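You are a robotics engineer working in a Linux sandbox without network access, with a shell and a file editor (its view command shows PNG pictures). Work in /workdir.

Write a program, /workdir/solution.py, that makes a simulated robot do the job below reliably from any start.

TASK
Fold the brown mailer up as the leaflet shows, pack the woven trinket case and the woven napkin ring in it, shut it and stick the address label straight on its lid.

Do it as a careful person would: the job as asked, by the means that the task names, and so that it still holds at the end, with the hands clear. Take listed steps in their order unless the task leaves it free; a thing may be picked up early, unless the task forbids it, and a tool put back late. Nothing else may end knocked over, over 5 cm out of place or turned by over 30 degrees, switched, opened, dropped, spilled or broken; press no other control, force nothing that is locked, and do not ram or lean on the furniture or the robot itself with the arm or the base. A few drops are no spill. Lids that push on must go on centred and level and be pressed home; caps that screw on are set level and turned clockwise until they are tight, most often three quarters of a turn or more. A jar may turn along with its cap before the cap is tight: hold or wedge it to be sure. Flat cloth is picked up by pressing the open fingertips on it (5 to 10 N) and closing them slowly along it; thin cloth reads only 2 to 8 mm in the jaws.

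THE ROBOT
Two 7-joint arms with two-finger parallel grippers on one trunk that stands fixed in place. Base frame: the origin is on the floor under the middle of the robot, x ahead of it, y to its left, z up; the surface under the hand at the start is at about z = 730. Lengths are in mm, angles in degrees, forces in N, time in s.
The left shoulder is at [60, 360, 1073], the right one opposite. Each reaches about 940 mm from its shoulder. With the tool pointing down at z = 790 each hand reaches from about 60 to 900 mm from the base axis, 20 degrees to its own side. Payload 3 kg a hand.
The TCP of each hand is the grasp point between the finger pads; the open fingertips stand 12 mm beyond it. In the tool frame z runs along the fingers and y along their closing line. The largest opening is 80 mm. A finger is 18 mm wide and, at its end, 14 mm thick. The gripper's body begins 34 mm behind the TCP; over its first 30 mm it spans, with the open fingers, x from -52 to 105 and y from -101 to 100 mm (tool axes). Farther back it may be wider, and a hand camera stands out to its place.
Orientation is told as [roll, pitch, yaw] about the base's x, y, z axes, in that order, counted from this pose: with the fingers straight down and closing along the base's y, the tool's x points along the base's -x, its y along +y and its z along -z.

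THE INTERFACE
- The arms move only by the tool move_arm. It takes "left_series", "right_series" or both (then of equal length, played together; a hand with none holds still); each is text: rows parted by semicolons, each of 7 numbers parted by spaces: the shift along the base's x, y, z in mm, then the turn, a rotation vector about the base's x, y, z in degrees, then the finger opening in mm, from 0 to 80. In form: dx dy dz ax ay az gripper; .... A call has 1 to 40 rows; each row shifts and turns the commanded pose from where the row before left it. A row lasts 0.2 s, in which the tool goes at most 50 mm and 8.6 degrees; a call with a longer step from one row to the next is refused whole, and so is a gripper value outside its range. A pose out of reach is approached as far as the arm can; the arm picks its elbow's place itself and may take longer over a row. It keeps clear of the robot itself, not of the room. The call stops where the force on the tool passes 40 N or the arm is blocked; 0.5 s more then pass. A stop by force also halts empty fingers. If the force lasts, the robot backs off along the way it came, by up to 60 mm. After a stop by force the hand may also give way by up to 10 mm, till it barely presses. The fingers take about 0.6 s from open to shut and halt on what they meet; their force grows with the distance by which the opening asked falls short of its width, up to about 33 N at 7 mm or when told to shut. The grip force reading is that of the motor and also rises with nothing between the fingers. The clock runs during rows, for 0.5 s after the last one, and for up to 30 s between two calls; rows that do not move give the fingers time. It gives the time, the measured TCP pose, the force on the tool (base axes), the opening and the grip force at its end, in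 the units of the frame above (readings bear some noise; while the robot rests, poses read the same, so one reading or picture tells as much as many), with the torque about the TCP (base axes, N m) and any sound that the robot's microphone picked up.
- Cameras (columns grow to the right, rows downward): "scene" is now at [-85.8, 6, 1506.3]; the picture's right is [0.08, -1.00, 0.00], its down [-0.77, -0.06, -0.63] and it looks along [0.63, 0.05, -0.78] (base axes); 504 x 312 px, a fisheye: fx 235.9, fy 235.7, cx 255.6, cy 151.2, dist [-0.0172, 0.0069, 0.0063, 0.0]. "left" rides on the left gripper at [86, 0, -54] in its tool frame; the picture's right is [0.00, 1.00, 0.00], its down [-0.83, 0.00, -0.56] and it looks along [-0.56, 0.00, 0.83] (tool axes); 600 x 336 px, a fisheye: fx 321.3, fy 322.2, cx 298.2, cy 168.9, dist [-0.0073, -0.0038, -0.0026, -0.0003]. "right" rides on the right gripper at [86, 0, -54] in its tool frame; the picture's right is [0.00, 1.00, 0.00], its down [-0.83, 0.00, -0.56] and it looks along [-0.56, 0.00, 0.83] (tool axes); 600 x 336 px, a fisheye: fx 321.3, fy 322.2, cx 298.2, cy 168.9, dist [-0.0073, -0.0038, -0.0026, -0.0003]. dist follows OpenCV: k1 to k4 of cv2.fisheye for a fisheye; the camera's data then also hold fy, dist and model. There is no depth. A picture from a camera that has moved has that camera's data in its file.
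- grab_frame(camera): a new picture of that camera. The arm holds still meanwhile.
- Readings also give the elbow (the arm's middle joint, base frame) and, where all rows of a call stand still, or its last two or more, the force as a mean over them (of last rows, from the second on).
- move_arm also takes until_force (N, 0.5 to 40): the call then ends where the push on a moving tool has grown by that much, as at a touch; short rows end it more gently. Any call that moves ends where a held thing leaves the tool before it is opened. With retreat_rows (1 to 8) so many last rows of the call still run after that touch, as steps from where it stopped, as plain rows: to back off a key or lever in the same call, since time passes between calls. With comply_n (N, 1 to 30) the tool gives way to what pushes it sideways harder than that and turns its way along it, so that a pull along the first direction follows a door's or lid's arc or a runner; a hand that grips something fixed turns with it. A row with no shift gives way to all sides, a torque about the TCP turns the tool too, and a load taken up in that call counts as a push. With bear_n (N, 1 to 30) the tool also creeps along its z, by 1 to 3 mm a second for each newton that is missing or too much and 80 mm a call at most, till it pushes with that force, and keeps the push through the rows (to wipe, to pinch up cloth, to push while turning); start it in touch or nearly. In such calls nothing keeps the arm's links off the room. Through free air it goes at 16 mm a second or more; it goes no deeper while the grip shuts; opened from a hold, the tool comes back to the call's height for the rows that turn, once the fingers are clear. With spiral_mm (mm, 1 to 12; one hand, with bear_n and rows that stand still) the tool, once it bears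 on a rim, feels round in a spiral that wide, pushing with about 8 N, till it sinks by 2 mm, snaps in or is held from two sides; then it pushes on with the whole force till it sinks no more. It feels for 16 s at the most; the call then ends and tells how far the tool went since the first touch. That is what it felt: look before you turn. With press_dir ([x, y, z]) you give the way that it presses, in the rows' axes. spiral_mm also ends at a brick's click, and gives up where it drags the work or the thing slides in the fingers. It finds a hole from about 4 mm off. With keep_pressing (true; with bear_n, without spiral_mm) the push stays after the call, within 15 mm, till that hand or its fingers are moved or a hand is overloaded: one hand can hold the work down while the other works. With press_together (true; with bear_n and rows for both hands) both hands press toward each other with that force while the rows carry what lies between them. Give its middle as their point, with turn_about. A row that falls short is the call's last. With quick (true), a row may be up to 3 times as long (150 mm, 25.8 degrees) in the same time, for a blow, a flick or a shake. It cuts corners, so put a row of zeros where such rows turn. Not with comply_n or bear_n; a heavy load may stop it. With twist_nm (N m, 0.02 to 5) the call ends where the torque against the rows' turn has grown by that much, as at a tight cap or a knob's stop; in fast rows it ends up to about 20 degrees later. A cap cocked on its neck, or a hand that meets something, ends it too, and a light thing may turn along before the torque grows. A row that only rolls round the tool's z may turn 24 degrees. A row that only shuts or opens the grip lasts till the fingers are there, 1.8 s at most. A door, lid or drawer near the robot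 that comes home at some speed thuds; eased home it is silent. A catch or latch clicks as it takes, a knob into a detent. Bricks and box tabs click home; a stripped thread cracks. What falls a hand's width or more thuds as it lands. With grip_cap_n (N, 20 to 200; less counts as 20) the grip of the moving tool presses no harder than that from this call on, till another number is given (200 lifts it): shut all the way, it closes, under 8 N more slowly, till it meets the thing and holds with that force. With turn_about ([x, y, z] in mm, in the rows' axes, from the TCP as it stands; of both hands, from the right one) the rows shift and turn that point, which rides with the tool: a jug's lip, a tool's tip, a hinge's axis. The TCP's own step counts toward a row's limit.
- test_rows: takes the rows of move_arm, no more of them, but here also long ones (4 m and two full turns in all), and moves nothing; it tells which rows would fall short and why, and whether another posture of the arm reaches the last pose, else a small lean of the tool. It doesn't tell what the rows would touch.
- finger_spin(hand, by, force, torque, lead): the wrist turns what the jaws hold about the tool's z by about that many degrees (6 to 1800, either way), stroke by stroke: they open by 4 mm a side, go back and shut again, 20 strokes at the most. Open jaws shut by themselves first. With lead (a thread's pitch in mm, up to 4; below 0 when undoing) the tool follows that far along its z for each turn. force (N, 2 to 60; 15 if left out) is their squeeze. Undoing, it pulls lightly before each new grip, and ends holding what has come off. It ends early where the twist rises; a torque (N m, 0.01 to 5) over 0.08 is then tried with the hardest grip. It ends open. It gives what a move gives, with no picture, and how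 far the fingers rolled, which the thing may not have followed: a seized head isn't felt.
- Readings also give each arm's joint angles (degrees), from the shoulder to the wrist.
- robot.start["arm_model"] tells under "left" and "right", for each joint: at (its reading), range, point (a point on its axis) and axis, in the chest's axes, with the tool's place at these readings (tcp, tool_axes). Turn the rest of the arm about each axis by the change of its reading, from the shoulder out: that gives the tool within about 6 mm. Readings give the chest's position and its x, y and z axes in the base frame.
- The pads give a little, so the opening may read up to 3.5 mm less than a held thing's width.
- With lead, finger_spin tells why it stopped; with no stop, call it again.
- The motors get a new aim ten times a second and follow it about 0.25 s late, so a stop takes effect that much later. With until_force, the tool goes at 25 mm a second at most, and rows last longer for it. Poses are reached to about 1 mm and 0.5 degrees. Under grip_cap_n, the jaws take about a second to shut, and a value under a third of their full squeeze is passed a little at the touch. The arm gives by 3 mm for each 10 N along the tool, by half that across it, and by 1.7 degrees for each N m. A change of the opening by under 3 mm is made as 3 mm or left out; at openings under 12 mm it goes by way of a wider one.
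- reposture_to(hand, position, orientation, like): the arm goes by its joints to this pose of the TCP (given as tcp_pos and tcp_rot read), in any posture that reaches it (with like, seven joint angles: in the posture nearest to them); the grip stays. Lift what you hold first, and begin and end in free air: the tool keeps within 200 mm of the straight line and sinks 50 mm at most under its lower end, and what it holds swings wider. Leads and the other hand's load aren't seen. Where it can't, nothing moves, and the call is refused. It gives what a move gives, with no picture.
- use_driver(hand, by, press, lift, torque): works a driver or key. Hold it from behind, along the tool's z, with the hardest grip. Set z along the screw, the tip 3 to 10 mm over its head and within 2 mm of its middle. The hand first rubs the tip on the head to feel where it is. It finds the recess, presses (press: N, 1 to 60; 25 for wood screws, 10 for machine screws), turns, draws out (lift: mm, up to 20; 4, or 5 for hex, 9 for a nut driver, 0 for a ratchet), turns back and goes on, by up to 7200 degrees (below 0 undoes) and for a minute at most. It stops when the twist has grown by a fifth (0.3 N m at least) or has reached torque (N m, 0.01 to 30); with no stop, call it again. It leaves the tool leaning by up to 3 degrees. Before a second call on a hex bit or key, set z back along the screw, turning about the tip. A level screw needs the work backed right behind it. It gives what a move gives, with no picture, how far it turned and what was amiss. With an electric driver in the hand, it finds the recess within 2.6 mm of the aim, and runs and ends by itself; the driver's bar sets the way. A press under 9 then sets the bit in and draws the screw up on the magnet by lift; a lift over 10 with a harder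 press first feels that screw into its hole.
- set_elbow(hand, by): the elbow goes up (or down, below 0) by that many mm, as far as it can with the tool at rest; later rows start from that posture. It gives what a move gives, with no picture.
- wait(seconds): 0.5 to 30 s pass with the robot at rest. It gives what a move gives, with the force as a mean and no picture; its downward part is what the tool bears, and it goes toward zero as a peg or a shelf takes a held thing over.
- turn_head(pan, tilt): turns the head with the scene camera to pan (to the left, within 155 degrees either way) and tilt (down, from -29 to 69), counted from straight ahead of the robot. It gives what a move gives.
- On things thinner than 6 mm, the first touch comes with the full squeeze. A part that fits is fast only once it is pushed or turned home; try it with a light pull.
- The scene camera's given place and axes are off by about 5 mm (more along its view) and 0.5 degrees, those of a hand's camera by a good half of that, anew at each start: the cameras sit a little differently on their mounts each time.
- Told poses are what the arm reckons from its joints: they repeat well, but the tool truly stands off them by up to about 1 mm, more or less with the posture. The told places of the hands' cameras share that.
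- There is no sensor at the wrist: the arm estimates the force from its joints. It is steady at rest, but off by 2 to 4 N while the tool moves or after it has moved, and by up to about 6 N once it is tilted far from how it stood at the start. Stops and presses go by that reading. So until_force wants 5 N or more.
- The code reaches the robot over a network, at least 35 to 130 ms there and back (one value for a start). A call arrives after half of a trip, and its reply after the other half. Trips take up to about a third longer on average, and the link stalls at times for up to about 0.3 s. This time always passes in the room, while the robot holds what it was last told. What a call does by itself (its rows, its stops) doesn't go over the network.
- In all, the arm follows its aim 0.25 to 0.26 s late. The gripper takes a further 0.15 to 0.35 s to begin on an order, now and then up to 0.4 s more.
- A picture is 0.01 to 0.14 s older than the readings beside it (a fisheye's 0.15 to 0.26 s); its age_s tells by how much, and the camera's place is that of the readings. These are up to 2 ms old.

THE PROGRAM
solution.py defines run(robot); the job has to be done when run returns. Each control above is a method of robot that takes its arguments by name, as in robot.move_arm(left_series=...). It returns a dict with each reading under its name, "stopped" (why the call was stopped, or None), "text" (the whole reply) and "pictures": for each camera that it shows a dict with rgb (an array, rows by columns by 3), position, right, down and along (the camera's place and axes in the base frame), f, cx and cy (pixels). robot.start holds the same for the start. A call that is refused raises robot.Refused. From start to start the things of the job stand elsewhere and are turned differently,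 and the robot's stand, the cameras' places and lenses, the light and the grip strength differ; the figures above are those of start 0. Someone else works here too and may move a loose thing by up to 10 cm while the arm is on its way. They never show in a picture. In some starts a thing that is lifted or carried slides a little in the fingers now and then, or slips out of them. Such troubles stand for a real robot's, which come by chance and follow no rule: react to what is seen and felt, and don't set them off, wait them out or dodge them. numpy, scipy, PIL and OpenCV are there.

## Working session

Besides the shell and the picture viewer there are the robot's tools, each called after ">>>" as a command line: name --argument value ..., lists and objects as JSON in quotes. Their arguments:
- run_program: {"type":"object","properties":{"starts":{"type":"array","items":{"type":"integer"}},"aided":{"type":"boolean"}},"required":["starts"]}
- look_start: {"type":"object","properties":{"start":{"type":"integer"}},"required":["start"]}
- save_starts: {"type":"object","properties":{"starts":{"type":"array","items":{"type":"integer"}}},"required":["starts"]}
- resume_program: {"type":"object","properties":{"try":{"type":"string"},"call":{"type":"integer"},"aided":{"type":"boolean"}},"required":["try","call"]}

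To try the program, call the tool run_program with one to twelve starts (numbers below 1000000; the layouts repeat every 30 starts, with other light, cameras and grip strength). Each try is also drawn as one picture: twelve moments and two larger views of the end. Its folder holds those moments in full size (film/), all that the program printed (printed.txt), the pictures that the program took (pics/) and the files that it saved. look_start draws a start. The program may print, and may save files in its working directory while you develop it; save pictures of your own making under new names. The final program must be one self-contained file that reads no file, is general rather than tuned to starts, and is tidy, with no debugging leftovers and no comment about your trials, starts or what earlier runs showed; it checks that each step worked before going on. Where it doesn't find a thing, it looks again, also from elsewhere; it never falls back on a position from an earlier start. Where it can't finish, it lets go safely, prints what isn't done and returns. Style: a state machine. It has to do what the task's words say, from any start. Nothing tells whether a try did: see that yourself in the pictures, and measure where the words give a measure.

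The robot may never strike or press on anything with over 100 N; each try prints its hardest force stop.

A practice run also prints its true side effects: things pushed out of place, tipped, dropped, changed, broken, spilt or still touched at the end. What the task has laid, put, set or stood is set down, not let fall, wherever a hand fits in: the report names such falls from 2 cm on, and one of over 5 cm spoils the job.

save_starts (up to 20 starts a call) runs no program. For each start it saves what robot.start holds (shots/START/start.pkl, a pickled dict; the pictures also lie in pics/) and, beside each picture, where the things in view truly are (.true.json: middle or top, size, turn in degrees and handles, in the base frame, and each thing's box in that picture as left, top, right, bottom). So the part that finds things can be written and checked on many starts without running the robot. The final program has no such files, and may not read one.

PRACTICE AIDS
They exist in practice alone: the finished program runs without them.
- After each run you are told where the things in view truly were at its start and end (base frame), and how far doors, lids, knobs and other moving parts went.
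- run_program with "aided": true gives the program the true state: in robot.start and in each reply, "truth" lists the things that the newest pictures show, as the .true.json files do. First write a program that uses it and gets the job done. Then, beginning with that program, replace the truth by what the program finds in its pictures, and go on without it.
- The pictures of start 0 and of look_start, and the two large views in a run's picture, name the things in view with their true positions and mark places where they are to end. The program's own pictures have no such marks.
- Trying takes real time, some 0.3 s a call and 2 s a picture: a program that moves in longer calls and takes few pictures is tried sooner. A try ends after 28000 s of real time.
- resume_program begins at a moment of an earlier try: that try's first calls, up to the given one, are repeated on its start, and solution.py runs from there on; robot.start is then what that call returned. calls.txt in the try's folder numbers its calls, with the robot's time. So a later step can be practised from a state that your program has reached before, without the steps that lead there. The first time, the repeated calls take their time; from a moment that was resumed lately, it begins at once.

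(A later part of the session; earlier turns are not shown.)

```bash
cd /workdir; ls runs; ls runs/042_start0 | head; for e in 28 29 30 31 32 33 34 35 36 37 38 39 40 41 42 43 44 45 46 47 48 49 50 51; do echo "--- e$e"; cat dev/e$e.py | cut -c1-260; done
```

```text
003_start0
004_start0
005_start0
006_start0
007_start0
008_start0
009_start0
010_start0
011_start0
012_start6
013_start6
014_start5
014_start6
014_start9
015_start0
016_start0
016_start6
017_start6
018_start0
018_start6
019_start0
020_start6
020_start7
021_start0
022_start1
022_start6
022_start9
023_start1
023_start6
024_start0
025_start6
026_start6
027_start0
028_start0
029_start0
030_start0
031_start0
032_start0
033_start0
034_start0
035_start0
036_start0
037_start0
038_start0
039_start0
040_start0
041_start0
042_start0
043_start0
044_start0
045_start0
046_start0
047_start0
048_start0
049_start0
050_start0
051_start0
052_start0
053_start0
054_start0
055_start0
056_start0
057_start0
058_start1
058_start6
059_start4
calls.txt
film
film.png
log.txt
printed.txt
solution.py
--- e28
def main(b):
    b.frame(491.5,-39,-90); no=lambda t:0
    b.g[L]=0; v0=b.pos(L)[1]+0.5
    M=rot(U,-4)@hand(0,8,0)
    def P(v,w,g=None,u=78): return (V(u,v0+v,w),M,g)
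    b.go(R,P(0,120,64,150),P(24,100),P(24,45)); b.pic('scene'); b.S('above'); b.J()
    b.go(R,P(24,20),until_force=6); b.S('touch'); print(b.last['right_torque'])
    w=b.pos(R)[2]
    b.go(R,P(24,w-3)); b.S('press')
    for v,d in((18,3.3),(12,4),(6,5.3),(0,7)):
        b.go(R,P(v,w-d),step=3); b.S('drag')
    b.go(R,(None,None,0)); b.S('pinch'); print(b.last['right_finger_gap'],b.last['right_torque'])
    b.pic('right')
    b.go(L,(None,None,50)); b.by(L,(-30,0,80)); b.go(L,at((-230,0,120),hand(180,10,180))); b.pic('scene'); b.S('Loff')
    b.wait(10); b.S('wait')
    p,M=b.cmd(R),b.ori(R); piv=V(93.3,0,0)
    for a in(4,8,12,6,0):
        T=rot(Vv,a); b.go(R,(piv+T@(p-piv),T@M),ang=1.5); b.pic('scene'); b.S('tilt %d'%a); print([(short(n),t['centre']) for n,t in b.T.items() if 'left inner' in n])
    b.go(L,at((-150,0,150),hand(180,10,180))); b.pic('left')
--- e29
def main(b):
    b.frame(491.5,-39,-90); no=lambda t:0
    b.g[L]=0; v0=-52.5; b.by(L,(0,0,-1.5))
    backear(b,R,1,no); b.J()
    frontear(b,R,1,no)
    takeover(b,R,1,no,v0); b.J(); b.pic('right')
    b.go(L,at((-200,-20,130),side_hand(-1,0,20,0))); b.pic('scene'); b.S('')
    backear(b,L,-1,no); b.J()
    frontear(b,L,-1,no); b.J()
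    palmhold(b,L,-1,no,v0); b.J(); b.pic('left')
    liftflap(b,R,1,no)
    sidewall(b,R,1,no)
    M=side_hand(1,-90)
    for w,g in((16,10),(13,10),(10,10),(10,0)):
        b.go(R,at((89.9,-10,w),M,g=g),(None,),(None,),step=2); b.S('press %d %.1f'%(w,b.last['right_finger_gap']))
    b.pic('right')
    b.go(R,at((89.9,-10,18),M,g=30),(None,),(None,)); b.S('open')
    b.by(R,(0,0,70)); b.S('up'); b.pic('right'); b.pic('left')
--- e30
def main(b):
    b.frame(491.5,-39,-90); no=lambda t:0
    b.g[R]=0; v0=-52.5; b.by(R,(0,0,-2))
    palmhold(b,L,-1,no,v0); b.J(); b.pic('left')
    liftflap(b,R,1,no)
    sidewall(b,R,1,no)
    M=side_hand(1,-90)
    for w,g in((16,10),(13,10),(10,10),(10,0)):
        b.go(R,at((89.9,-10,w),M,g=g),(None,),(None,),step=2); b.S('press %d %.1f'%(w,b.last['right_finger_gap']))
    b.pic('right')
    b.go(R,at((89.9,-10,18),M,g=30),(None,),(None,)); b.S('open')
    b.by(R,(0,0,70)); b.S('up'); b.pic('right'); b.pic('left')
--- e31
def main(b):
    b.frame(491.3,-39,-90); no=lambda t:0
    b.g[L]=0; MR=side_hand(1,-90)
    def P(w,g,u=89.9,v=-10): return at((u,v,w),MR,g=g)
    def S(t):
        a=[b.ang(n) for n in('Router','Rtop','Rinner','back')]
        tab=93.3+57*cos(a[0])+6.8*cos(a[0]+a[1])+57.6*cos(sum(a[:3])); z=1.4+57*sin(a[0])+6.8*sin(a[0]+a[1])+57.6*sin(sum(a[:3]))
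        print(b.n,t,'gap %.1f'%b.last['right_finger_gap'],b.pos(R),b.force(R),a,'tab %.1f %.1f'%(tab,z))
    b.go(R,*[P(19,30,85)]*4); S('open')
    b.go(R,P(16,30,85),P(13,30,85),P(11,30,85)); S('press')
    for g in(27,24,21,18,15,12):
        b.go(R,*[P(11,g,85+(27-g)*0.25)]*3); S('g%d'%g)
    b.go(R,*[P(11,0)]*4); S('shut')
    b.go(R,*[P(7,0)]*2); S('shut+')
    b.go(R,*[P(7,13)]*3); S('13')
    b.go(R,*[P(5,13)]*3); S('13+')
    b.go(R,*[P(7,17)]*3); S('17')
    b.go(R,*[P(7,25)]*3); S('25')
    b.go(R,*[P(19,25)]*3); S('up')
--- e32
def main(b):
    b.frame(491.3,-39,-90); no=lambda t:0
    b.g[L]=0; MR=side_hand(1,-90)
    def P(w,g,u=89.9,v=-10): return at((u,v,w),MR,g=g)
    def S(t):
        a=[b.ang(n) for n in('Router','Rtop','Rinner','back')]
        tab=93.3+57*cos(a[0])+6.8*cos(a[0]+a[1])+57.6*cos(sum(a[:3])); z=1.4+57*sin(a[0])+6.8*sin(a[0]+a[1])+57.6*sin(sum(a[:3]))
        print(b.n,t,'gap %.1f'%b.last['right_finger_gap'],b.pos(R),b.force(R),a,'tab %.1f %.1f'%(tab,z))
    b.go(R,*[P(19,0)]*6); S('shut')
    for w in(15,12,9,6,4): b.go(R,*[P(w,0)]*2); S('w%d'%w)
    for g in(9,10,11,12):
        b.go(R,*[P(20,16)]*4); b.go(R,*[P(20,g)]*6); S('g%d'%g)
        b.go(R,*[P(w,g) for w in(16,13,10,7,7)]); S('   pressed')
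--- e33
def main(b):
    b.frame(491.3,-39,-90); no=lambda t:0
    b.g[L]=0; MR=side_hand(1,-90)
    def P(w,g,u=89.9,v=-10): return at((u,v,w),MR,g=g)
    b.go(R,*[P(19,0,v=-25)]*2,*[P(19,0,v=-25)]*6) if 0 else b.go(R,*[P(19,0)]*6)
    b.go(L,(None,None,40)); b.by(L,(-10,0,70)); b.S('free')
    M=hand(180,25,180)
    b.go(L,at((-45,-55,75),hand(190,20,190),g=80)); b.pic('left'); b.S('look')
    b.go(L,at((-30,-55,75),hand(200,38,200),g=80)); b.pic('left'); b.S('look'); b.J()
    b.go(R,*[P(19,22)]*4); b.pic('left'); b.S('look')
    b.go(R,*[P(19,40)]*4); b.pic('left'); b.S('look')
--- e34
def main(b):
    b.frame(491.3,-39,-90); no=lambda t:0
    b.g[L]=0; MR=side_hand(1,-90)
    def P(w,g,u=89.9,v=-10): return at((u,v,w),MR,g=g)
    def S(t):
        a=[b.ang(n) for n in('Router','Rtop','Rinner','back','front','RbackEar','RfrontEar')]
        tab=93.3+57*cos(a[0])+6.8*cos(a[0]+a[1])+58.1*cos(sum(a[:3])); z=1.4+57*sin(a[0])+6.8*sin(a[0]+a[1])+58.1*sin(sum(a[:3]))
        print(b.n,t,'gap %.1f %.1f'%(b.last['right_finger_gap'],b.last['right_grasp_force']),b.pos(R),b.force(R),a,'tab %.1f %.1f'%(tab,z))
    b.go(R,*[P(20,0)]*6); S('shut')
    b.go(R,*[P(20,16)]*4); b.go(R,*[P(20,10)]*6); S('g10')
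    b.go(R,*[P(w,10) for w in(17,15,15)]); S('light')
    for k in range(4):
        b.by(L,(0,-1.5,0)); S('L back')
        b.go(R,*[P(w,10) for w in(12,9,6,4,4)]); S('   pressed')
        b.go(R,*[P(15,10)]*2); S('light')
    b.go(L,(None,None,40)); b.by(L,(-10,0,70)); S('free')
    b.go(R,*[P(w,10) for w in(12,9,6,4,4)]); S('   pressed')
    for du in(1,2,-1,-2,0):
        b.go(R,*[P(4,10,89.9+du)]*2); S('  du %d'%du)
    b.go(R,*[P(4,0)]*4); S('shut')
    b.go(R,*[P(4,14)]*4); S('14')
    b.go(R,*[P(4,0)]*4); S('shut')
    b.go(R,*[P(19,25)]*4); S('up')
--- e35
def main(b):
    b.frame(491.3,-39,-90); no=lambda t:0
    b.g[R]=0
    b.go(R,hold(1,w=36.5)); b.S('roll')
    frontear(b,L,-1,no)
    pushback(b,L,-1,no); b.J()
    liftflap(b,L,-1,no)
    sidewall(b,L,-1,no); b.J()
    clickside(b,L,-1,no)
    b.by(L,(-80,0,20))
    takeover(b,L,-1,no)
    liftflap(b,R,1,no)
    sidewall(b,R,1,no); b.J()
    clickside(b,R,1,no)
    b.by(R,(80,0,20)); b.pic('scene'); b.S('end')
--- e36
def main(b):
    b.frame(491.8,-38.5,-90); no=lambda t:0
    b.g[R]=0; b.g[L]=22
    clickside(b,L,-1,no)
    b.by(L,(-80,0,20))
    takeover(b,L,-1,no)
    liftflap(b,R,1,no)
    sidewall(b,R,1,no); b.J()
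    clickside(b,R,1,no,pre=True)
    b.by(R,(80,0,20)); b.pic('scene'); b.S('end')
--- e37
def main(b):
    b.frame(491.5,-37,-90); no=lambda t:0
    b.g[L]=0; b.g[R]=38; h=R; s=1
    M=side_hand(s,-90)
    def P(w,g,u=89.9,v=-10): return at((s*u,v,w),M,g=g)
    n='R'
    def S(t):
        a=[b.ang(k) for k in(n+'outer',n+'top',n+'inner','back','front')]
        tab=93.3+57*cos(a[0])+6.8*cos(a[0]+a[1])+58.1*cos(sum(a[:3])); z=1.4+57*sin(a[0])+6.8*sin(a[0]+a[1])+58.1*sin(sum(a[:3]))
        print(b.n,t,'gap %.1f %.1f'%(b.last[h+'_finger_gap'],b.last[h+'_grasp_force']),b.pos(h),b.force(h),a,'tab %.1f %.1f'%(tab,z),b.T['brown mailer']['centre'])
        return 'click' in b.last['text']
    MODE=0
    if MODE==0:
        b.go(R,*[P(19,0,86)]*5); S('shut')
        for k in range(3):
            g=b.last['right_finger_gap']
            b.go(R,*[P(19+i*0.5,0,94.7-g/2+1) for i in range(6)]); S('up')
    else:
        b.go(R,*[P(18,24,86)]*3); S('24')
        b.go(R,*[P(18,20,88)]*3); S('20')
        for u in(91,94,97,100,103,100,96,92,88): 
            b.go(R,*[P(18,20,u)]*2); S('u%d'%u)
    b.go(R,*[P(19,18)]*3); S('18')
    b.go(R,*[P(19,9.5)]*5); S('9.5')
    for k in range(3):
        b.go(h,*[(None,)]*8,bear_n=28)
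        if S('press'): break
    b.go(h,P(19,9.5),*[P(19,30)]*3); S('open')
    b.by(h,(0,0,70)); b.S('up')
--- e38
def main(b):
    b.frame(491,-37,-89.5); no=lambda t:0
    b.g[L]=0
    b.by(L,(0,0,-1.5))
    b.by(R,(110,0,40))
    wing(b,R,1,no)
    takeover(b,R,1,no)
    b.by(L,(-100,0,30))
    wing(b,L,-1,no)
    b.pic('scene'); b.S('end')
--- e39
def main(b):
    b.frame(490,-37,-89); no=lambda t:0
    b.g[R]=0
    b.go(R,(None,None,40)); b.by(R,(0,-15,40)); b.by(R,(60,-20,60)); b.by(R,(130,0,40)); b.S('free')
    b.by(L,(0,0,70))
    tuck(b,L,-1,lambda t:b.pic('scene') if t in('turned','upright') else 0)
    b.pic('scene'); b.S('end')
--- e40
def main(b):
    b.frame(491.5,-37,-89); no=lambda t:0
    b.g[L]=0
    takeover(b,R,1,no,u=40)
    b.by(R,(0,0,-1.5))
    b.by(L,(-100,0,30))
    wing(b,L,-1,no,back=False)
    tuckturn(b,L,-1,no)
    tuckclaw(b,L,-1,no)
    shutlid(b,L,-1,no)
    b.pic('scene'); b.S('end')
--- e41
def main(b):
    b.frame(491.5,-37,-89); no=lambda t:0
    b.g[L]=0
    b.by(R,(90,0,40))
    wingin(b,R,1,no)
    b.by(R,(0,0,-2))
    b.go(L,(None,None,40)); b.by(L,(-12,0,70)); b.by(L,(-110,0,70)); b.S('free')
    tucksweep(b,L,-1,no)
    tuckout(b,L,-1,no)
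    wingin(b,L,-1,no)
    b.wait(3)
    wingout(b,L,-1,no)
    b.pic('scene'); b.S('end')
--- e42
def main(b):
    b.frame(491.5,-37,-89); no=lambda t:0
    b.g[R]=0
    b.go(L,at((-170,20,200),side_hand(-1,0,10,0)))
    wingout(b,R,1,no)
    b.go(R,at((200,20,170),side_hand(1,0,15,0)))
    b.pic('scene'); b.frame(); b.S('both out')
    shutlid(b,L,-1,no)
    b.by(L,(-150,0,30))
    b.pic('scene'); b.S('end')
--- e43
def main(b):
    b.frame(491.5,-37,-89); no=lambda t:0
    b.g[L]=0
    b.by(R,(90,0,40))
    wingin(b,R,1,no)
    b.by(R,(0,0,-2))
    b.go(L,(None,None,40)); b.by(L,(-12,0,70)); b.by(L,(-110,0,70)); b.S('free')
    wingin(b,L,-1,no)
    wingout(b,L,-1,no)
    b.go(L,at((-190,70,200),side_hand(-1,0,15,0)))
    tucksweep(b,L,-1,no)
    palmon(b,L,-1,no)
    wingout(b,R,1,no)
    b.go(R,at((220,20,170),side_hand(1,0,15,0)))
    shutlid(b,L,-1,no)
    b.by(L,(-150,0,30))
    b.wait(5)
    b.pic('scene'); b.S('end')
--- e44
def main(b):
    b.frame(491.5,-37,-89); no=lambda t:0
    b.g[R]=0; b.g[L]=44
    b.by(L,(0,0,-4))
    wingout(b,R,1,no)
    b.go(R,at((220,20,170),side_hand(1,0,15,0)))
    tuckpinch(b,L,-1,no)
    shutlid(b,L,-1,no)
    b.by(L,(-150,0,30))
    b.wait(5)
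    b.pic('scene'); b.S('end')
--- e45
def main(b):
    b.frame(491.5,-37,-89); no=lambda t:0
    b.g[R]=0; b.g[L]=0
    b.wait(3)
    tuckease(b,L,-1,no)
    wingout(b,R,1,no)
    b.go(R,at((220,20,170),side_hand(1,0,15,0)))
    tuckpinch(b,L,-1,no)
    shutlid(b,L,-1,no)
    b.by(L,(-150,0,30))
    b.wait(5)
    b.pic('scene'); b.S('end')
--- e46
def main(b):
    b.frame(491.5,-37,-89); no=lambda t:0
    b.g[R]=0; b.g[L]=0
    b.wait(3)
    tuckease(b,L,-1,no)
    wingout(b,R,1,no)
    b.go(R,at((220,20,170),side_hand(1,0,15,0)))
    shutlid(b,L,-1,no)
    b.by(L,(-150,0,30))
    b.wait(5)
    b.pic('scene'); b.S('end')
--- e47
def main(b):
    b.frame(491.5,-37,-89); no=lambda t:0
    def S(t): b.S(t,hs=[L]); print('    ',b.extra)
    for n in(8,14,20,28):
        b.go(L,*[(None,)]*10,bear_n=n); S('bear %d'%n)
    b.wait(5); S('wait')
    b.by(L,(0,0,15),step=3); S('eased')
    b.by(L,(0,0,70),step=10); S('up')
    b.by(L,(-100,0,0)); b.pic('left'); b.pic('scene'); S('end')
--- e48
def main(b):
    b.frame(491.5,-37,-89); no=lambda t:0
    b.g[R]=0; b.g[L]=44
    tuckwedge(b,L,-1,no)
    wingout(b,R,1,no)
    wingback(b,R,1,no)
    b.go(R,at((220,20,170),side_hand(1,0,15,0)))
    shutlid(b,L,-1,no)
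    b.by(L,(-150,0,30))
    b.wait(15)
    b.pic('scene'); b.S('end')
--- e49
def main(b):
    b.frame(689,-242,-92)
    b.go(L,(V(-600,-150,280),hand(90)))
    for p,M in (((0,-150,200),hand(-90)),((0,-20,130),hand(-90)),((-20,-80,95),hand(-90,25,-90)),((60,-20,110),hand(-20,25,-20))):
        b.go(R,(V(*p),M,80)); b.pic('right')
    b.go(R,(V(50,-100,250),hand(-90))); b.pic('scene')
    print(b.T['address label'],b.T['label feeder'])
--- e50
def main(b):
    b.frame(689,-242,-92)
    b.go(L,(V(-330,-150,260),hand(180)))
    b.go(R,(V(0,-150,250),side_hand(1,0),40))
    picklabel(b,R,1)
    b.frame(491,-33,-88)
    M=rot(U,48)@side_hand(1,0)
    b.go(R,at((25,-22,150),M)); b.J()
    b.go(L,(V(-90,10,150),side_hand(-1,0,50,0),80)); LS(b,'over',L); b.pic(R)
--- e51
def main(b):
    b.frame(491,-33,-88); b.g[R]=0
    laylabel(b,R,1)
    b.go(L,at((25,10,170),hand(90))); LS(b,'look',L)
```

```bash
cd /workdir; cat dev/kin.py; cat dev/L; cat dev/mont.py; cat dev/sim.py | head -60
```

```text
import numpy as np, pickle
from lib0 import *
S=pickle.load(open('/workdir/shots/0/start.pkl','rb'))
AM=S['arm_model']; CH=np.array([0,0,1073.])
def rod(a,t):
    K=np.array([[0,-a[2],a[1]],[a[2],0,-a[0]],[-a[1],a[0],0]]); return np.eye(3)+np.sin(t)*K+(1-np.cos(t))*K@K
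def fk(h,q):
    m=AM[h]; R=np.eye(3); t=np.zeros(3); ax=[];pt=[]
    for i in range(7):
        a=np.array(m['axis'][i]);a/=np.linalg.norm(a); p=np.array(m['point'][i])+CH
        ax.append(R@a); pt.append(R@p+t)
        Ri=rod(a,np.radians(q[i]-m['at'][i])); t=t+R@(p-Ri@p); R=R@Ri
    return R@(np.array(m['tcp'])+CH)+t, R@np.array(m['tool_axes']).T, np.array(ax), np.array(pt)
def ik(h,p,Rt,q0=None,it=150):
    m=AM[h]; rg=np.array(m['range']); q=np.array(m['at'] if q0 is None else q0,float)
    for k in range(it):
        P,R,ax,pt=fk(h,q)
        e=np.r_[(p-P)/1000,Rot.from_matrix(Rt@R.T).as_rotvec()*0.3]
        J=np.vstack([np.cross(ax,(P-pt)/1000).T,ax.T*0.3])
        Ji=J.T@np.linalg.inv(J@J.T+1e-5*np.eye(6))
        lo=(q-rg[:,0]);hi=(rg[:,1]-q)
        g=(np.exp(-lo/12)-np.exp(-hi/12))*0.3; g[2]-=np.radians(q[2])*0.01; g[4]-=np.radians(q[4])*0.01
        dq=Ji@e; n=np.abs(dq).max(); dq*=min(1,0.2/(n+1e-9))
        dq+= (np.eye(7)-Ji@J)@g*(1 if k<it-8 else 0)
        q=np.clip(q+np.degrees(dq),rg[:,0],rg[:,1])
    P,R,ax,pt=fk(h,q)
    err=np.linalg.norm(p-P)+np.degrees(np.linalg.norm(Rot.from_matrix(Rt@R.T).as_rotvec()))
    return q,err,np.minimum(q-rg[:,0],rg[:,1]-q).min(),pt
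if __name__=='__main__':
    np.set_printoptions(precision=0,suppress=True)
    print(fk('right',[124.3, 51.4, -47.2, 169.3, -0.1, -32.9, 85.7])[0])
    for x in(320,400,480,560,640):
        for nm,z,cam in [('down',(0,0,-1),(0,-1,0)),('in30',(0,.5,-.87),(0,1,0)),('in30c',(0,.5,-.87),(0,-1,0)),('in60',(0,.87,-.5),(0,1,0)),('in90',(0,1,0),(0,0,1)),('fw30',(.5,0,-.87),(-1,0,0)),('fw45',(.7,0,-.7),(1,0,0)),('bk45',(-.7,0,-.7),(-1,0,0))]:
            q=None
            for s in(0.3,0.6,1):
                Rt=tool(z,cam); rv=Rot.from_matrix(Rt@rpy(0,0,90).T).as_rotvec(); 
                q,e,m,pt=ik('right',V(x,-80,760),Rot.from_rotvec(rv*s).as_matrix()@rpy(0,0,90),q,60)
            print(x,nm,q,'err %.0f margin %.0f'%(e,m),pt[3])
#!/bin/bash
cd /workdir; date +%T; for r in $(ls runs | tail -${2:-1}); do d=runs/$r; echo "== $r"; cat $d/log.txt | sed -E "s/ (L|R)(back|front)Ear=(8[5-9]|90)//g; s/ (L|R)(inner|outer|top)=(8[5-9]|9[0-4])//g" | cut -c1-${1:-200}; tail -5 $d/printed.txt; done
import sys,cv2,numpy as np,glob,os
# usage: mont.py out scale cols files...
def mont(out,files,scale=1.0,cols=2,flip=True):
    ims=[]
    for f in files:
        im=cv2.imread(f)
        if flip and 'scene' not in f and 'film' not in f: im=im[::-1,::-1].copy()
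        im=cv2.resize(im,None,fx=scale,fy=scale,interpolation=cv2.INTER_CUBIC if scale>1 else cv2.INTER_AREA)
        cv2.putText(im,os.path.basename(f)[:-4],(3,14),0,0.5,(0,255,255),1)
        ims.append(im)
    H=max(i.shape[0] for i in ims);W=max(i.shape[1] for i in ims)
    ims=[np.pad(i,((0,H-i.shape[0]),(0,W-i.shape[1]),(0,0))) for i in ims]
    while len(ims)%cols: ims.append(ims[0]*0)
    cv2.imwrite(out,np.vstack([np.hstack(ims[r:r+cols]) for r in range(0,len(ims),cols)]))
if __name__=='__main__': mont(sys.argv[1],sys.argv[4:],float(sys.argv[2]),int(sys.argv[3]))
"""My own rough offline model of the blank and two floating hands (for path planning only)."""
import numpy as np, mujoco, cv2, math
from scipy.spatial.transform import Rotation as Rot
from scipy.spatial import ConvexHull
T=1.4
def f(*a): return ' '.join('%.6f'%(x/1000) for x in np.ravel(a))
meshes=[];POLY={}
def conv(name,pts,rgba='.7 .55 .35 1',extra=''):
    pts=np.array(pts,float); POLY[name]=pts
    lo,hi=pts.min(0),pts.max(0)
    if len(pts)==8 and all(np.all(np.isclose(p,lo)|np.isclose(p,hi)) for p in pts):
        return f'<geom name="{name}" type="box" pos="{f((lo+hi)/2)}" size="{f((hi-lo)/2)}" rgba="{rgba}" {extra}/>'
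    meshes.append(f'<mesh name="{name}" vertex="{f(pts)}"/>')
    return f'<geom name="{name}" type="mesh" mesh="{name}" rgba="{rgba}" {extra}/>'
def box(x,y,z): return [(a,b,c) for a in x for b in y for c in z]
def plate(name,poly,rgba='.7 .55 .35 1'): return conv(name,[(u,v,w) for u,v in poly for w in(-T,T)],rgba,'density="180" friction="0.45" priority="1" ')
def rect(u0,u1,v0,v1): return [(u0,v0),(u1,v0),(u1,v1),(u0,v1)]
LEN={}
def panel(name,pos,axis,poly,L,kids='',rgba='.7 .55 .35 1',lim=(-5,140)):
    LEN[name]=L
    return f'<body name="{name}"><joint name="{name}" pos="{f(pos[0],pos[1],0)}" axis="{axis[0]} {axis[1]} 0" range="{lim[0]} {lim[1]}" armature="2e-5" damping="{L*2e-5}" frictionloss="{L*1.4e-4}" solreffriction="0.004 1" solimpfriction=".99 .999 .001"/>{plate(name,poly,rgba)}{kids}</body>'
WING=[(82,202.5),(129,186),(129,154),(123,141),(114,129),(102,119),(88,112),(82,112)]
def build(items=False):
    meshes.clear()
    def ear(s,t): return panel('LR'[s>0]+('back' if t>0 else 'front')+'Ear',(90*s,0),(0,-s),[(s*u,t*v) for u,v in[(90,53.5),(137.5,53.5),(137.5,92),(112,107),(90,107)]],54,rgba='.8 .45 .3 1',lim=(-5,175))
    def side(s):
        n='LR'[s>0]
        inner=panel(n+'inner',(157.1*s,0),(0,-s),[(157.1*s,48.5),(211.5*s,45.5),(211.5*s,-45.5),(157.1*s,-48.5)],97,rgba='.6 .65 .35 1')
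        top=panel(n+'top',(150.3*s,0),(0,-s),rect(150.3*s,157.1*s,-49,49),98,inner,rgba='.5 .4 .6 1')
        return panel(n+'outer',(93.3*s,0),(0,-s),rect(93.3*s,150.3*s,-53,53),103,top,rgba='.75 .65 .4 1')
    def wing(s): return panel('LR'[s>0]+'wing',(82*s,0),(0,-s),[(s*u,v) for u,v in WING],90,rgba='.8 .45 .3 1')
    tuck=panel('tuck',(0,208.2),(1,0),[(-77,208.2),(77,208.2),(77,238),(71,252),(57,258),(-57,258),(-71,252),(-77,238)],154,rgba='.6 .65 .35 1')
    lid=panel('lid',(0,108.5),(1,0),rect(-82,82,108.5,208.2),164,tuck+wing(1)+wing(-1),rgba='.75 .65 .4 1')
    back=panel('back',(0,51.5),(1,0),rect(-90,90,51.5,108.5),180,lid+ear(1,1)+ear(-1,1))
    front=panel('front',(0,-51.5),(-1,0),rect(-90,90,-108.5,-51.5),180,ear(1,-1)+ear(-1,-1))
    blank=f'<body name="floor" pos="0 0 0.0014"><freejoint name="floor"/>{plate("floor",rect(-93.3,93.3,-51.5,51.5),".6 .47 .3 1")}{front}{back}{side(1)}{side(-1)}</body>'
    def hand(h):
        n=h[0]; wh='.9 .9 .9 1' if n=='r' else '.7 .8 .95 1'; e='mass="0" friction="0.6"'
        fing=''
        for k,s in enumerate((1,-1)):
            fing+=f'<body name="{n}f{k}" gravcomp="1"><inertial pos="0 0 0" mass="0.1" diaginertia="1e-4 1e-4 1e-4"/><joint name="{n}f{k}" type="slide" axis="0 {s} 0" range="0 0.04" damping="200" armature="1"/>'
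            fing+=conv(f'{n}pad{k}',box((-9,9),(0,8*s),(-5.7,12.3)),'.15 .15 .15 1','mass="0" friction="1.0" priority="2" condim="4"')
            fing+=conv(f'{n}fin{k}',box((-9,9),(8*s,14*s),(12.2,))+box((-10,10),(8*s,26*s),(-34,))+box((-10,10),(26*s,),(-22,)),wh,e)+'</body>'
        g=conv(n+'body',box((-20,20),(-101,100),(-34,))+box((-31,31),(-101,100),(-60,-95)),wh,e)
        g+=conv(n+'cube',box((-52,0),(-22,22),(-36,-75)),'.5 .5 .5 1',e)
        g+=conv(n+'cam',box((62,105),(-22,22),(-50,-95)),'.2 .2 .3 1',e)+conv(n+'stalk',box((0,70),(-12,12),(-75,-105)),'.2 .2 .3 1',e)
        g+=conv(n+'wrist',[(r*math.cos(a),r*math.sin(a),z) for a in np.arange(8)*math.pi/4 for r,z in((45,-95),(58,-150),(58,-290))],wh,e)
        j=''.join(f'<joint name="{n}{a}" type="slide" axis="{ax}" stiffness="3400" damping="380"/>' for a,ax in zip('xyz',('1 0 0','0 1 0','0 0 1')))
        return f'<body name="{h}" gravcomp="1">{j}<joint name="{n}b" type="ball" stiffness="60" damping="6.5"/><inertial pos="0 0 0" mass="2" diaginertia=".02 .02 .02"/>{g}{fing}</body>'
    w=blank+hand('left')+hand('right')+conv('table',box((-600,600),(-400,500),(-30,0)),'.85 .85 .8 1','friction="0.45"')
    act=''.join(f'<position name="{n}{k}" joint="{n}f{k}" kp="9400" forcerange="-33 33"/>' for n in'lr' for k in(0,1))
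    eq=''.join(f'<joint joint1="{n}f0" joint2="{n}f1" solref="0.004 1"/>' for n in'lr')
    ex=''.join(f'<exclude body1="{n}f0" body2="{n}f1"/>' for n in'lr')
    return f'<mujoco><option timestep="0.001" integrator="implicitfast" cone="elliptic" impratio="10"/><default><geom solref="0.003 1" solimp=".97 .995 .0005"/><joint solreflimit="0.003 1" solimplimit=".98 .999 .001"/></default><asset>{"".join(meshes)}</asset><worldbody>{w}</worldbody><actuator>{act}</actuator><equality>{eq}</equality><contact>{ex}</contact></mujoco>'
R0=np.diag([-1.,1.,-1.]); HS=('left','right')
class Refused(Exception): pass
class Sim:
    """box frame = world, placed at base O with yaw -90"""
    Refused=Refused
    def __init__(s,O=(520,0,730),edge=None):
```

```bash
cd /workdir; for r in 029_start0 ; do echo "== $r"; sed -n '/^def main/,$p' runs/$r/solution.py | cut -c1-200; cat runs/$r/log.txt | cut -c1-190; done; cat runs/029_start0/calls.txt | head -30
```

```text
== 029_start0
def main(b):
    b.frame()
    stageB(b,(490,-40,-90)); b.frame(); no=lambda t:0
    backear(b,R,1,no); b.J()
    frontear(b,R,1,no); b.pic('right'); b.pic('scene')
    sidewall(b,R,1,lambda t:b.J() if t in('lift','r3') else 0)
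    b.pic('right'); b.pic('scene')
4 t10 held l[-66.7 -80.2  11.9] F[-1  1  1] r[40.4 97.  17.8] F[ 5 -2 20] | 410 -30 732 -84 0  
   J [ 32  28  18 141 -74  29  37] [  -3   44   30  117    1   39 -146] elb [ 231  223 1316] [ 331 -330 1253]
5 t11 touch l[-66.8 -70.6  12.3] F[-1  1  0] r[40.3 97.  17.8] F[ 5 -3 20] | 410 -30 732 -84 0  
6 t16 70 l[-70.2  48.9 164.3] F[-1 -2 -2] r[40. 98. 18.] F[ 4  0 20] | 448 -25 783 -85 73  back=71 front=4.7 lid=2.2
7 t17 90 l[-70.2  51.1 143.6] F[-1  0  0] r[39.9 97.9 17.7] F[ 4  0 20] | 448 -25 781 -85 73  back=73 front=3.9
   J [ -5  14  40 141  -4  21 -46] [  -3   44   31  117    1   38 -146] elb [ 202  318 1364] [ 331 -330 1253]
8 t18 pinch l[-70.1  51.6 143.6] F[-1 -2  0] r[39.8 97.8 17.7] F[ 3  0 19] | 461 -24 783 -85 88  back=88 front=2.3
2.9
11 t25 140 l[-71.1 167.1  90.4] F[-3  3 10] r[282.7 100.3 182.3] F[ 0 -1  1] | 503 -19 768 -84 144  back=138 Louter=-2.1 lid=6.1
12 t31 hold l[-71.  166.9  90. ] F[-3  2 10] r[282.7 100.4 182.2] F[ 0 -1  2] | 503 -19 768 -84 145  back=139 LbackEar=-1.9 Louter=-2.1 lid=5.8
13 t34 82 l[-70.6  31.5 144. ] F[ 0  3 -1] r[282.7 100.6 182. ] F[0 0 0] | 455 -24 784 -84 82  back=81
14 t36 moved l[-70.4  31.7 145. ] F[ 1 -1 -1] r[260.6  49.5 182.3] F[-1  0  2] | 535 -39 785 -90 82  back=80
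   J [  2  21  31 132 -18  19 -44] [ -21    6   26  138   11   41 -130] elb [ 236  310 1344] [ 172 -364 1380]
15 t40 flat l[-70.1 -50.9  40.5] F[-1 -1  6] r[260.3  49.5 182.4] F[ 0 -1  2] | 492 -39 731 -90 0  back=70 front=89
   J [  8  31  25 138 -24  10 -36] [ -21    6   26  138   11   41 -130] elb [ 278  291 1306] [ 172 -364 1380]
17 t43 be0 l[-68.9 -52.9  40.5] F[0 0 6] r[132.4  41.7  37.4] F[0 1 1] | 491 -39 731 -90 0  front=90 RbackEar=5.7
18 t45 be45 l[-69.1 -52.9  40.6] F[0 0 6] r[112.7  11.3  42.5] F[2 0 2] | 491 -39 732 -90 0  front=90 RbackEar=54
19 t47 be90 l[-69.2 -52.8  40.5] F[-2  0  4] r[82.9  3.4 43.8] F[ 2 -1  2] | 492 -39 732 -90 0  back=76 front=90 RbackEar=105
20 t48 be110 l[-69.1 -52.8  40.5] F[0 0 4] r[70.3  6.2 43.7] F[ 1 -2  2] | 492 -39 731 -90 0  back=72 front=89 RbackEar=122
21 t49 be118 l[-69.1 -52.7  40.5] F[0 0 4] r[62.3 10.2 43.4] F[ 1 -4  4] | 493 -39 731 -89 0  back=69 front=89 RbackEar=134
22 t54 held l[-69.1 -52.6  40.5] F[-1  0  6] r[62.4 10.3 43.5] F[ 1 -4  3] | 493 -39 731 -89 0  back=69 front=89 RbackEar=133
23 t56 back l[-69.5 -53.5  40.4] F[2 1 4] r[111.7  10.5  43.1] F[-1 -3  2] | 491 -39 732 -90 0  front=89 RbackEar=77
24 t57 out l[-69.3 -53.4  40.4] F[-1 -1  7] r[162.1  11.1  62.3] F[-2 -1  2] | 491 -39 731 -90 0  front=89 RbackEar=77
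   J [  9  31  25 138 -24  10 -36] [ -24   27   38  140   68   20 -120] elb [ 278  290 1306] [ 265 -394 1325]
26 t61 fe40 l[-68.9 -52.7  40.3] F[0 4 6] r[119.7 -78.3  38.1] F[ 2 -4  0] | 494 -38 732 -88 0  front=89 RbackEar=77 RfrontEar=54
27 t63 fe120 l[-69.4 -53.2  40.3] F[-2  3  4] r[ 78.5 -70.2  38.4] F[2 0 0] | 492 -38 731 -90 0  front=89 RbackEar=77 RfrontEar=140
28 t64 fe132 l[-69.4 -53.2  40.2] F[-1  3  6] r[ 73.5 -73.8  38.5] F[1 0 1] | 491 -39 732 -90 0  back=70 front=89 RbackEar=77 RfrontEar=150
30 t72 out l[-69.3 -53.4  40.1] F[1 3 6] r[139.5 -71.8  42.8] F[ 0 -1  2] | 491 -39 732 -90 0  front=89 RbackEar=77 RfrontEar=87
   J [  1  24  34 140 -19  15 -40] [ -18   27   27  145   58   15 -142] elb [ 252  309 1332] [ 269 -391 1322]
34 t75 under l[-71.5 -53.5  84.2] F[-5  0  1] r[219.5 -23.4  20.8] F[ 7 -1  1] | 486 -37 754 -90 25  front=65 RbackEar=77 RfrontEar=87
35 t77 down l[-70.5 -53.7  40.4] F[-5 -2  7] r[217.6 -23.8  20.4] F[6 1 2] | 490 -38 731 -91 0  back=70 front=90 RfrontEar=87 Rinner=6.2 Router=6.0 Rtop=6.6
36 t81 up l[-69.4 -52.9  40.2] F[-1  0  4] r[114.2 -24.6 103.8] F[2 0 2] | 492 -39 732 -90 0  front=89 RbackEar=83 RfrontEar=88 Rinner=8 Router=76 Rtop=18
38 t88 turned l[-68.9 -52.9  40.2] F[ 1 -1  6] r[225.1  -9.8  75.4] F[0 0 2] | 492 -39 732 -90 0  back=70 front=89 RfrontEar=87 Rinner=3.3 Router=39 Rtop=10
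39 t90 vert l[-69.1 -52.9  40.2] F[0 1 4] r[141. -10. 108.] F[2 0 0] | 492 -39 732 -90 0  front=89 RbackEar=83 RfrontEar=88 Rinner=8.0 Router=76 Rtop=19
40 t92 r1 l[-69.3 -52.8  40.2] F[-1  0  5] r[101.2  -9.8 105.3] F[6 1 1] | 492 -39 732 -90 0  front=89 RbackEar=92 RfrontEar=90 Rinner=14 Router=90 Rtop=31
41 t94 r2 l[-69.3 -52.9  40.2] F[-1  1  3] r[87.8 -9.5 77.4] F[ 1 -2  3] | 492 -39 731 -90 0  front=89 RbackEar=98 RfrontEar=90 Rinner=26 Router=90 Rtop=61
42 t96 r3 l[-69.3 -52.9  40.1] F[-1  0  5] r[83.  -9.5 48.6] F[ 0 -1  5] | 492 -39 731 -90 0  back=70 front=89 RbackEar=95 RfrontEar=89 Rinner=68 Router=90 Rtop=59
   J [  9  31  25 138 -24  10 -36] [ 25  24   3 139  -4  17  32] elb [ 278  290 1306] [ 243 -268 1328]
43 t97 r4 l[-67.9 -52.7  40. ] F[2 1 4] r[84.  -9.4 36.4] F[-3 -3  6] | 492 -40 731 -90 0  back=70 front=89 RbackEar=89 RfrontEar=89 Rinner=97 Router=88 Rtop=53
44 t98 r5 l[-66.6 -53.   40.1] F[7 3 2] r[85.1 -9.8 34.3] F[-6  0  5] | 491 -42 731 -90 0  back=69 front=89 RbackEar=89 RfrontEar=89 Rinner=110 Router=89 Rtop=48
45 t99 r6 l[-66.9 -53.   40.1] F[5 3 2] r[88.8 -9.8 34.2] F[-4 -2  4] | 491 -42 731 -90 0  back=69 front=89 RbackEar=90 RfrontEar=90 Rinner=119 Router=90 Rtop=48
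1 5.0 s move_arm
2 6.7 s move_arm
3 8.0 s move_arm
4 9.7 s move_arm
5 11.4 s move_arm
6 15.8 s move_arm
7 17.1 s move_arm
8 18.5 s move_arm
9 19.2 s move_arm
10 21.9 s move_arm
11 24.6 s move_arm
12 31.2 s wait
13 34.1 s move_arm
14 35.7 s move_arm
15 39.5 s move_arm
16 41.2 s move_arm
17 43.2 s move_arm
18 45.1 s move_arm
19 46.9 s move_arm
20 47.9 s move_arm
21 48.8 s move_arm
22 54.4 s wait
23 55.9 s move_arm
24 56.8 s move_arm
25 58.7 s move_arm
26 61.3 s move_arm
27 63.4 s move_arm
28 64.4 s move_arm
29 69.9 s wait
30 71.7 s move_arm
```

```bash
cd /workdir; for r in 049_start0 054_start0 057_start0 ; do echo "== $r"; sed -n '/^def main/,$p' runs/$r/solution.py | head -3| cut -c1-200; cat runs/$r/log.txt | sed -E "s/ (L|R)(back|front)Ear=(8[5-9]|90)//g; s/ (L|R)(inner|outer|top)=(8[5-9]|9[0-4])//g"| cut -c1-170; done; tail -22 runs/057_start0/printed.txt | cut -c1-300
```

```text
== 049_start0
def main(b):
    b.frame(491.5,-37,-89); no=lambda t:0
    b.g[L]=0
2 t226 behind l[-70.5 -53.1  28.9] F[-1  1 -2] r[125.  102.5 111.9] F[-1 -2  2] | 491 -37 733 -89 2  back=89 front=88
3 t229 118 l[-70.9 -52.5  29. ] F[-2  3 -1] r[ 76.1  51.  105.9] F[ 1 -2  2] | 493 -36 734 -88 2  back=90 front=89 lid=-1.9
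4 t231 pinch 5.0 l[-70.6 -53.   28.9] F[-1  3 -1] r[ 69.3  53.1 101. ] F[ 1 -4  3] | 492 -36 732 -88 0  back=89 front=87
8 t235 free l[-192.4  -52.2  168.5] F[ 0  1 -2] r[ 68.7  53.9 100.3] F[-1 -3  7] | 492 -35 732 -89 1  back=89 front=89
9 t238 behind l[-125.2  102.4  112.1] F[-3  1 -2] r[ 68.7  53.9 100.3] F[-1 -3  9] | 493 -35 732 -89 1  back=89 front=89
10 t240 118 l[-75.8  51.1 106.6] F[-3 -1 -1] r[ 69.3  54.1 100.1] F[-1 -2  8] | 493 -35 732 -89 1  back=89 Lwing=134
11 t242 pinch 5.8 l[-69.2  53.1 101. ] F[-1  2 -1] r[ 68.4  53.2 100.2] F[ 1 -4  7] | 494 -34 731 -89 0  back=90 Lwing=172
12 t246 out l[-160.1   44.5  141.2] F[-1  1 -3] r[ 68.4  53.5 100.2] F[-1 -3  8] | 495 -34 732 -90 0  back=90 front=89 Lwing=91
14 t250 behind l[ -9.6 108.2 209.5] F[0 0 0] r[ 68.5  53.  100.2] F[ 0 -2  8] | 495 -34 732 -90 0  back=90 front=89 Lwing=91
15 t253 90 l[-10.   46.3 173.7] F[-2  0  4] r[ 68.5  53.  100. ] F[-1 -1  9] | 494 -34 733 -89 1  back=90 front=89 Lwing=91 lid=3.1 tuck=84
16 t255 145 l[ -9.4  50.6 142.7] F[ 0 -2  4] r[ 68.5  53.1 100. ] F[0 0 9] | 494 -34 732 -89 1  back=90 front=89 Lwing=91 lid=2.2 tuck=140
17 t257 pinch 15.8 l[-10.3  46.9 139. ] F[-2  0  4] r[68.6 52.8 99.9] F[-2 -2  5] | 495 -34 732 -90 0  back=90 front=89 Lwing=91 tuck=156
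19 t261 palm l[ -9.7  38.3 125.2] F[-1  0  6] r[68.6 52.9 99.9] F[-2 -1  5] | 495 -34 732 -90 0  back=90 front=89 Lwing=91 tuck=89
20 t264 out l[ -9.6  38.2 125.2] F[0 1 5] r[161.   44.8 140.8] F[-4 -2  1] | 495 -34 732 -90 0  back=90 front=89 Lwing=91 tuck=90
22 t267 15 g80 l[-10.   12.9 121.7] F[-1  3  5] | 495 -34 731 -90 0  back=91 front=89 Lwing=91 lid=13 tuck=90
23 t269 30 g80 l[ -9.9 -11.1 111. ] F[-2  1  8] | 492 -34 731 -90 0  back=91 front=89 Lwing=91 lid=28 tuck=85
24 t270 45 g63 l[ -9.5 -10.1 109.4] F[-3 -2 16] | 486 -35 732 -89 0  back=91 front=90 Lwing=91 lid=30 tuck=85
   !! off left [-10.   -7.5  97.4] [ -9.3  -5.  110.7] [6.4, 30.6, 35.4, 121.5, -33.3, 35.1, -23.7]
25 t272 55 g59 l[ -9.3  -5.  110.7] F[-8 -3 30] | 487 -35 734 -89 3  back=91 front=90 Lwing=91 lid=32 tuck=88
   !! ['stopped in row 4 (left hand): the force on the tool passed its limit at 43 N (the readings are from after the stop); the commanded pose is now the measured one'] 
26 t273 ABORT l[ -8.2  -7.5 115.9] F[-4 -1 14] r[223.7  20.2 181.3] F[ 0 -1  1] | 479 -36 732 -89 0  back=91 front=90 Lwing=91 lid=22 tuck=94
aborted
== 054_start0
def main(b):
    b.frame(491.5,-37,-89); no=lambda t:0
    b.g[R]=0; b.g[L]=44
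1 t256 wedge 38.9 l[ -9.7  48.9 149.1] F[-2  1  5] r[ 68.6  52.8 100. ] F[ 0 -2  6] | 495 -34 732 -90 0  back=90 front=89 Lwing=91 Rwing=172 tuck=103
2 t259 out l[ -9.4  49.3 148.6] F[-2  0  4] r[161.3  44.1 140.4] F[-3 -3  1] | 495 -34 732 -90 0  back=90 front=89 Lwing=91 Rwing=104 tuck=106
4 t262 hook l[ -9.3  49.3 148.6] F[-1  1  5] r[ 82.   24.9 115.4] F[ 1 -4  1] | 495 -34 732 -90 0  back=90 front=89 Lwing=91 Rwing=104 tuck=106
   J [  4  56  41  76  -7  90 -47] [  -6   21   33  133  151   14 -175] elb [ 352  286 1200] [ 243 -335 1343]
5 t264 pulled l[ -9.2  49.5 148.5] F[-1  1  5] r[ 96.3  25.1 116. ] F[-1 -2  2] | 496 -35 731 -89 0  back=90 front=89 Lwing=91 Rwing=89 tuck=106
6 t266 off l[ -9.2  49.4 148.5] F[-1  1  5] r[184.3 -15.3 157.6] F[ 0 -1  2] | 496 -35 732 -89 0  back=90 front=89 Lwing=91 Rwing=88 tuck=106
   !! ['stopped in row 3 (left hand): the held thing left the tool; the commanded pose is now the measured one'] [  1.9  51.8  42.4  83.5  -9.8  83.6 -45.3]
8 t270 30 g32.8/3 l[ -8.8  43.5 147.5] F[0 1 3] | 495 -35 731 -89 0  back=90 front=90 Lwing=91 lid=5.5 Rwing=88 tuck=112
9 t273 54 g33.1/4 l[ -9.9 -20.8 107.4] F[0 0 5] | 494 -33 731 -89 0  back=91 front=90 Lwing=91 lid=52 Rwing=88 tuck=117
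10 t275 68 g32.8/4 l[ -9.8 -29.7  87.7] F[0 0 2] | 495 -33 731 -89 0  back=91 front=90 Lwing=91 lid=67 Rwing=88 tuck=116
   J [ 30  26  13 128 -81  25  27] [ -21    2   31  144   25   34 -102] elb [ 232  237 1322] [ 151 -350 1386]
11 t277 75 g62.3/0 l[-10.4 -43.4  88.7] F[0 2 3] | 491 -33 731 -88 0  back=91 front=89 Lwing=91 lid=73 Rwing=88 tuck=102
12 t279 90 g62.3/0 l[-10.2 -45.9  71. ] F[-1  1  4] | 491 -33 731 -88 0  back=91 front=89 Lwing=91 lid=90 Rwing=89 tuck=90
13 t280 press g61.9/0 l[-10.1 -45.8  68.8] F[-3 -3 10] | 491 -33 731 -88 0  back=91 front=89 Lwing=91 lid=92 Rwing=89 tuck=88
14 t287 wait g61.9/0 l[ -9.9 -45.7  68.8] F[-3 -2 10] | 491 -33 731 -88 0  back=91 front=89 Lwing=91 lid=92 Rwing=89 tuck=88
15 t289 eased g62.3/0 l[-10.4 -46.4  75.6] F[-1  1 -1] | 491 -33 731 -88 0  back=91 front=89 Lwing=91 lid=92 Rwing=89 tuck=88
16 t291 up g62.3/0 l[-11.  -46.1 145.3] F[ 0  2 -1] | 491 -33 731 -88 0  back=91 front=89 Lwing=91 lid=92 Rwing=89 tuck=88
19 t308 end l[-160.6  -45.8  176.2] F[-1  3 -2] r[223.1  20.4 180.4] F[ 0 -1  1] | 491 -33 731 -88 0  back=91 front=89 Lwing=91 lid=92 Rwing=89 tuck=88
== 057_start0
def main(b):
    b.frame(491,-33,-88); b.g[R]=0
    laylabel(b,R,1)
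3 t310 near l[-119.   114.1  182. ] F[ 0  2 -1] r[ 25.   -8.6 110.1] F[2 0 2] | 491 -33 731 -88 0  back=91 front=89 Lwing=91 lid=92
    label [514.0, -57.0, 814.0] -88.0 40 [60.0, 80.0, 0.0] [788.0, 840.0] True gap 0.4 ['taken']
5 t312 touch l[-119.   114.2  181.9] F[ 0  1 -2] r[ 25.8 -19.   92.7] F[1 1 2] | 491 -33 731 -88 0  back=91 front=89 Lwing=91 lid=92
    label [508.0, -58.0, 806.0] -88.0 21 [60.0, 80.0, 0.0] [789.0, 822.0] True gap 0.4 ['taken']
7 t313 flat l[-119.   114.1  182. ] F[ 0  1 -2] r[ 25.4 -21.7  79.5] F[ 1 -2  4] | 491 -33 731 -88 0 (old) back=91 front=89 Lwing=91 lid=92
    label [507.0, -57.0, 800.0] -87.0 0 [60.0, 80.0, 0.0] [790.0, 809.0] True gap 0.4 ['taken']
ok
9 t315 above l[26.  38.2 83.9] F[ 0  2 -2] r[ 25.5 -22.   79.5] F[2 0 2] | 491 -33 731 -88 0  back=91 front=89 lid=92
    label [506.0, -58.0, 800.0] -87.0 0 [60.0, 80.0, 0.0] [790.0, 809.0] True gap 0.4 ['taken']
12 t318 pressed l[26.2 35.6 74.8] F[1 2 8] r[ 25.7 -22.1  79.2] F[ 2 -1  1] | 491 -33 732 -88 0  back=91 front=89 lid=91
    label [506.0, -58.0, 799.0] -87.0 3 [60.0, 80.0, 0.0] [789.0, 809.0] True gap 0.4 ['taken']
14 t320 open l[26.2 35.8 74.8] F[0 2 8] r[ 25.1 -18.9  83.9] F[ 4 -2  0] | 490 -33 731 -88 0  back=91 front=89 lid=91
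    label [506.0, -58.0, 799.0] -87.0 1 [60.0, 80.0, 0.0] [789.0, 809.0] True gap 12.2 ['taken']
16 t322 back12 l[26.2 35.8 74.8] F[1 2 8] r[ 26.  -30.2  85.2] F[1 1 1] | 490 -33 731 -88 0  back=91 front=89 lid=91
    label [504.0, -58.0, 796.0] -87.0 1 [60.0, 80.0, 0.0] [789.0, 803.0] True gap 12.2 ['taken']
18 t324 back30 l[26.2 35.7 74.8] F[0 2 9] r[ 25.9 -49.3  87.6] F[2 1 1] | 490 -33 731 -88 0  back=91 front=89 lid=91
    label [502.0, -58.0, 790.0] -87.0 1 [60.0, 80.0, 0.0] [789.0, 791.0] True gap 12.2 ['taken']
20 t327 away l[26.3 35.7 74.8] F[0 3 8] r[176.  -69.1 163.1] F[ 1 -1  2] | 490 -33 731 -88 0  back=91 front=89 lid=91
    label [502.0, -58.0, 789.0] -87.0 0 [60.0, 80.0, 0.0] [788.0, 791.0] True gap 12.2 ['taken']
22 t328 off l[ 25.3  38.9 101.6] F[ 0  2 -1] r[175.6 -68.8 162.9] F[ 2 -2  2] | 490 -33 731 -88 0  back=91 front=89 lid=91
    label [502.0, -58.0, 789.0] -87.0 2 [60.0, 80.0, 0.0] [787.0, 791.0] True gap 12.2 ['taken']
24 t329 look l[ 24.    8.9 178.9] F[0 3 0] r[175.3 -68.1 163. ] F[ 3 -1  2] | 490 -33 731 -88 0 (old) back=91 front=89 Lwing=91 lid=91 Rwing=89 tuck=88
    label [502.0, -58.0, 789.0] -87.0 2 [60.0, 80.0, 0.0] [787.0, 791.0] True gap 12.2 ['taken']
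```

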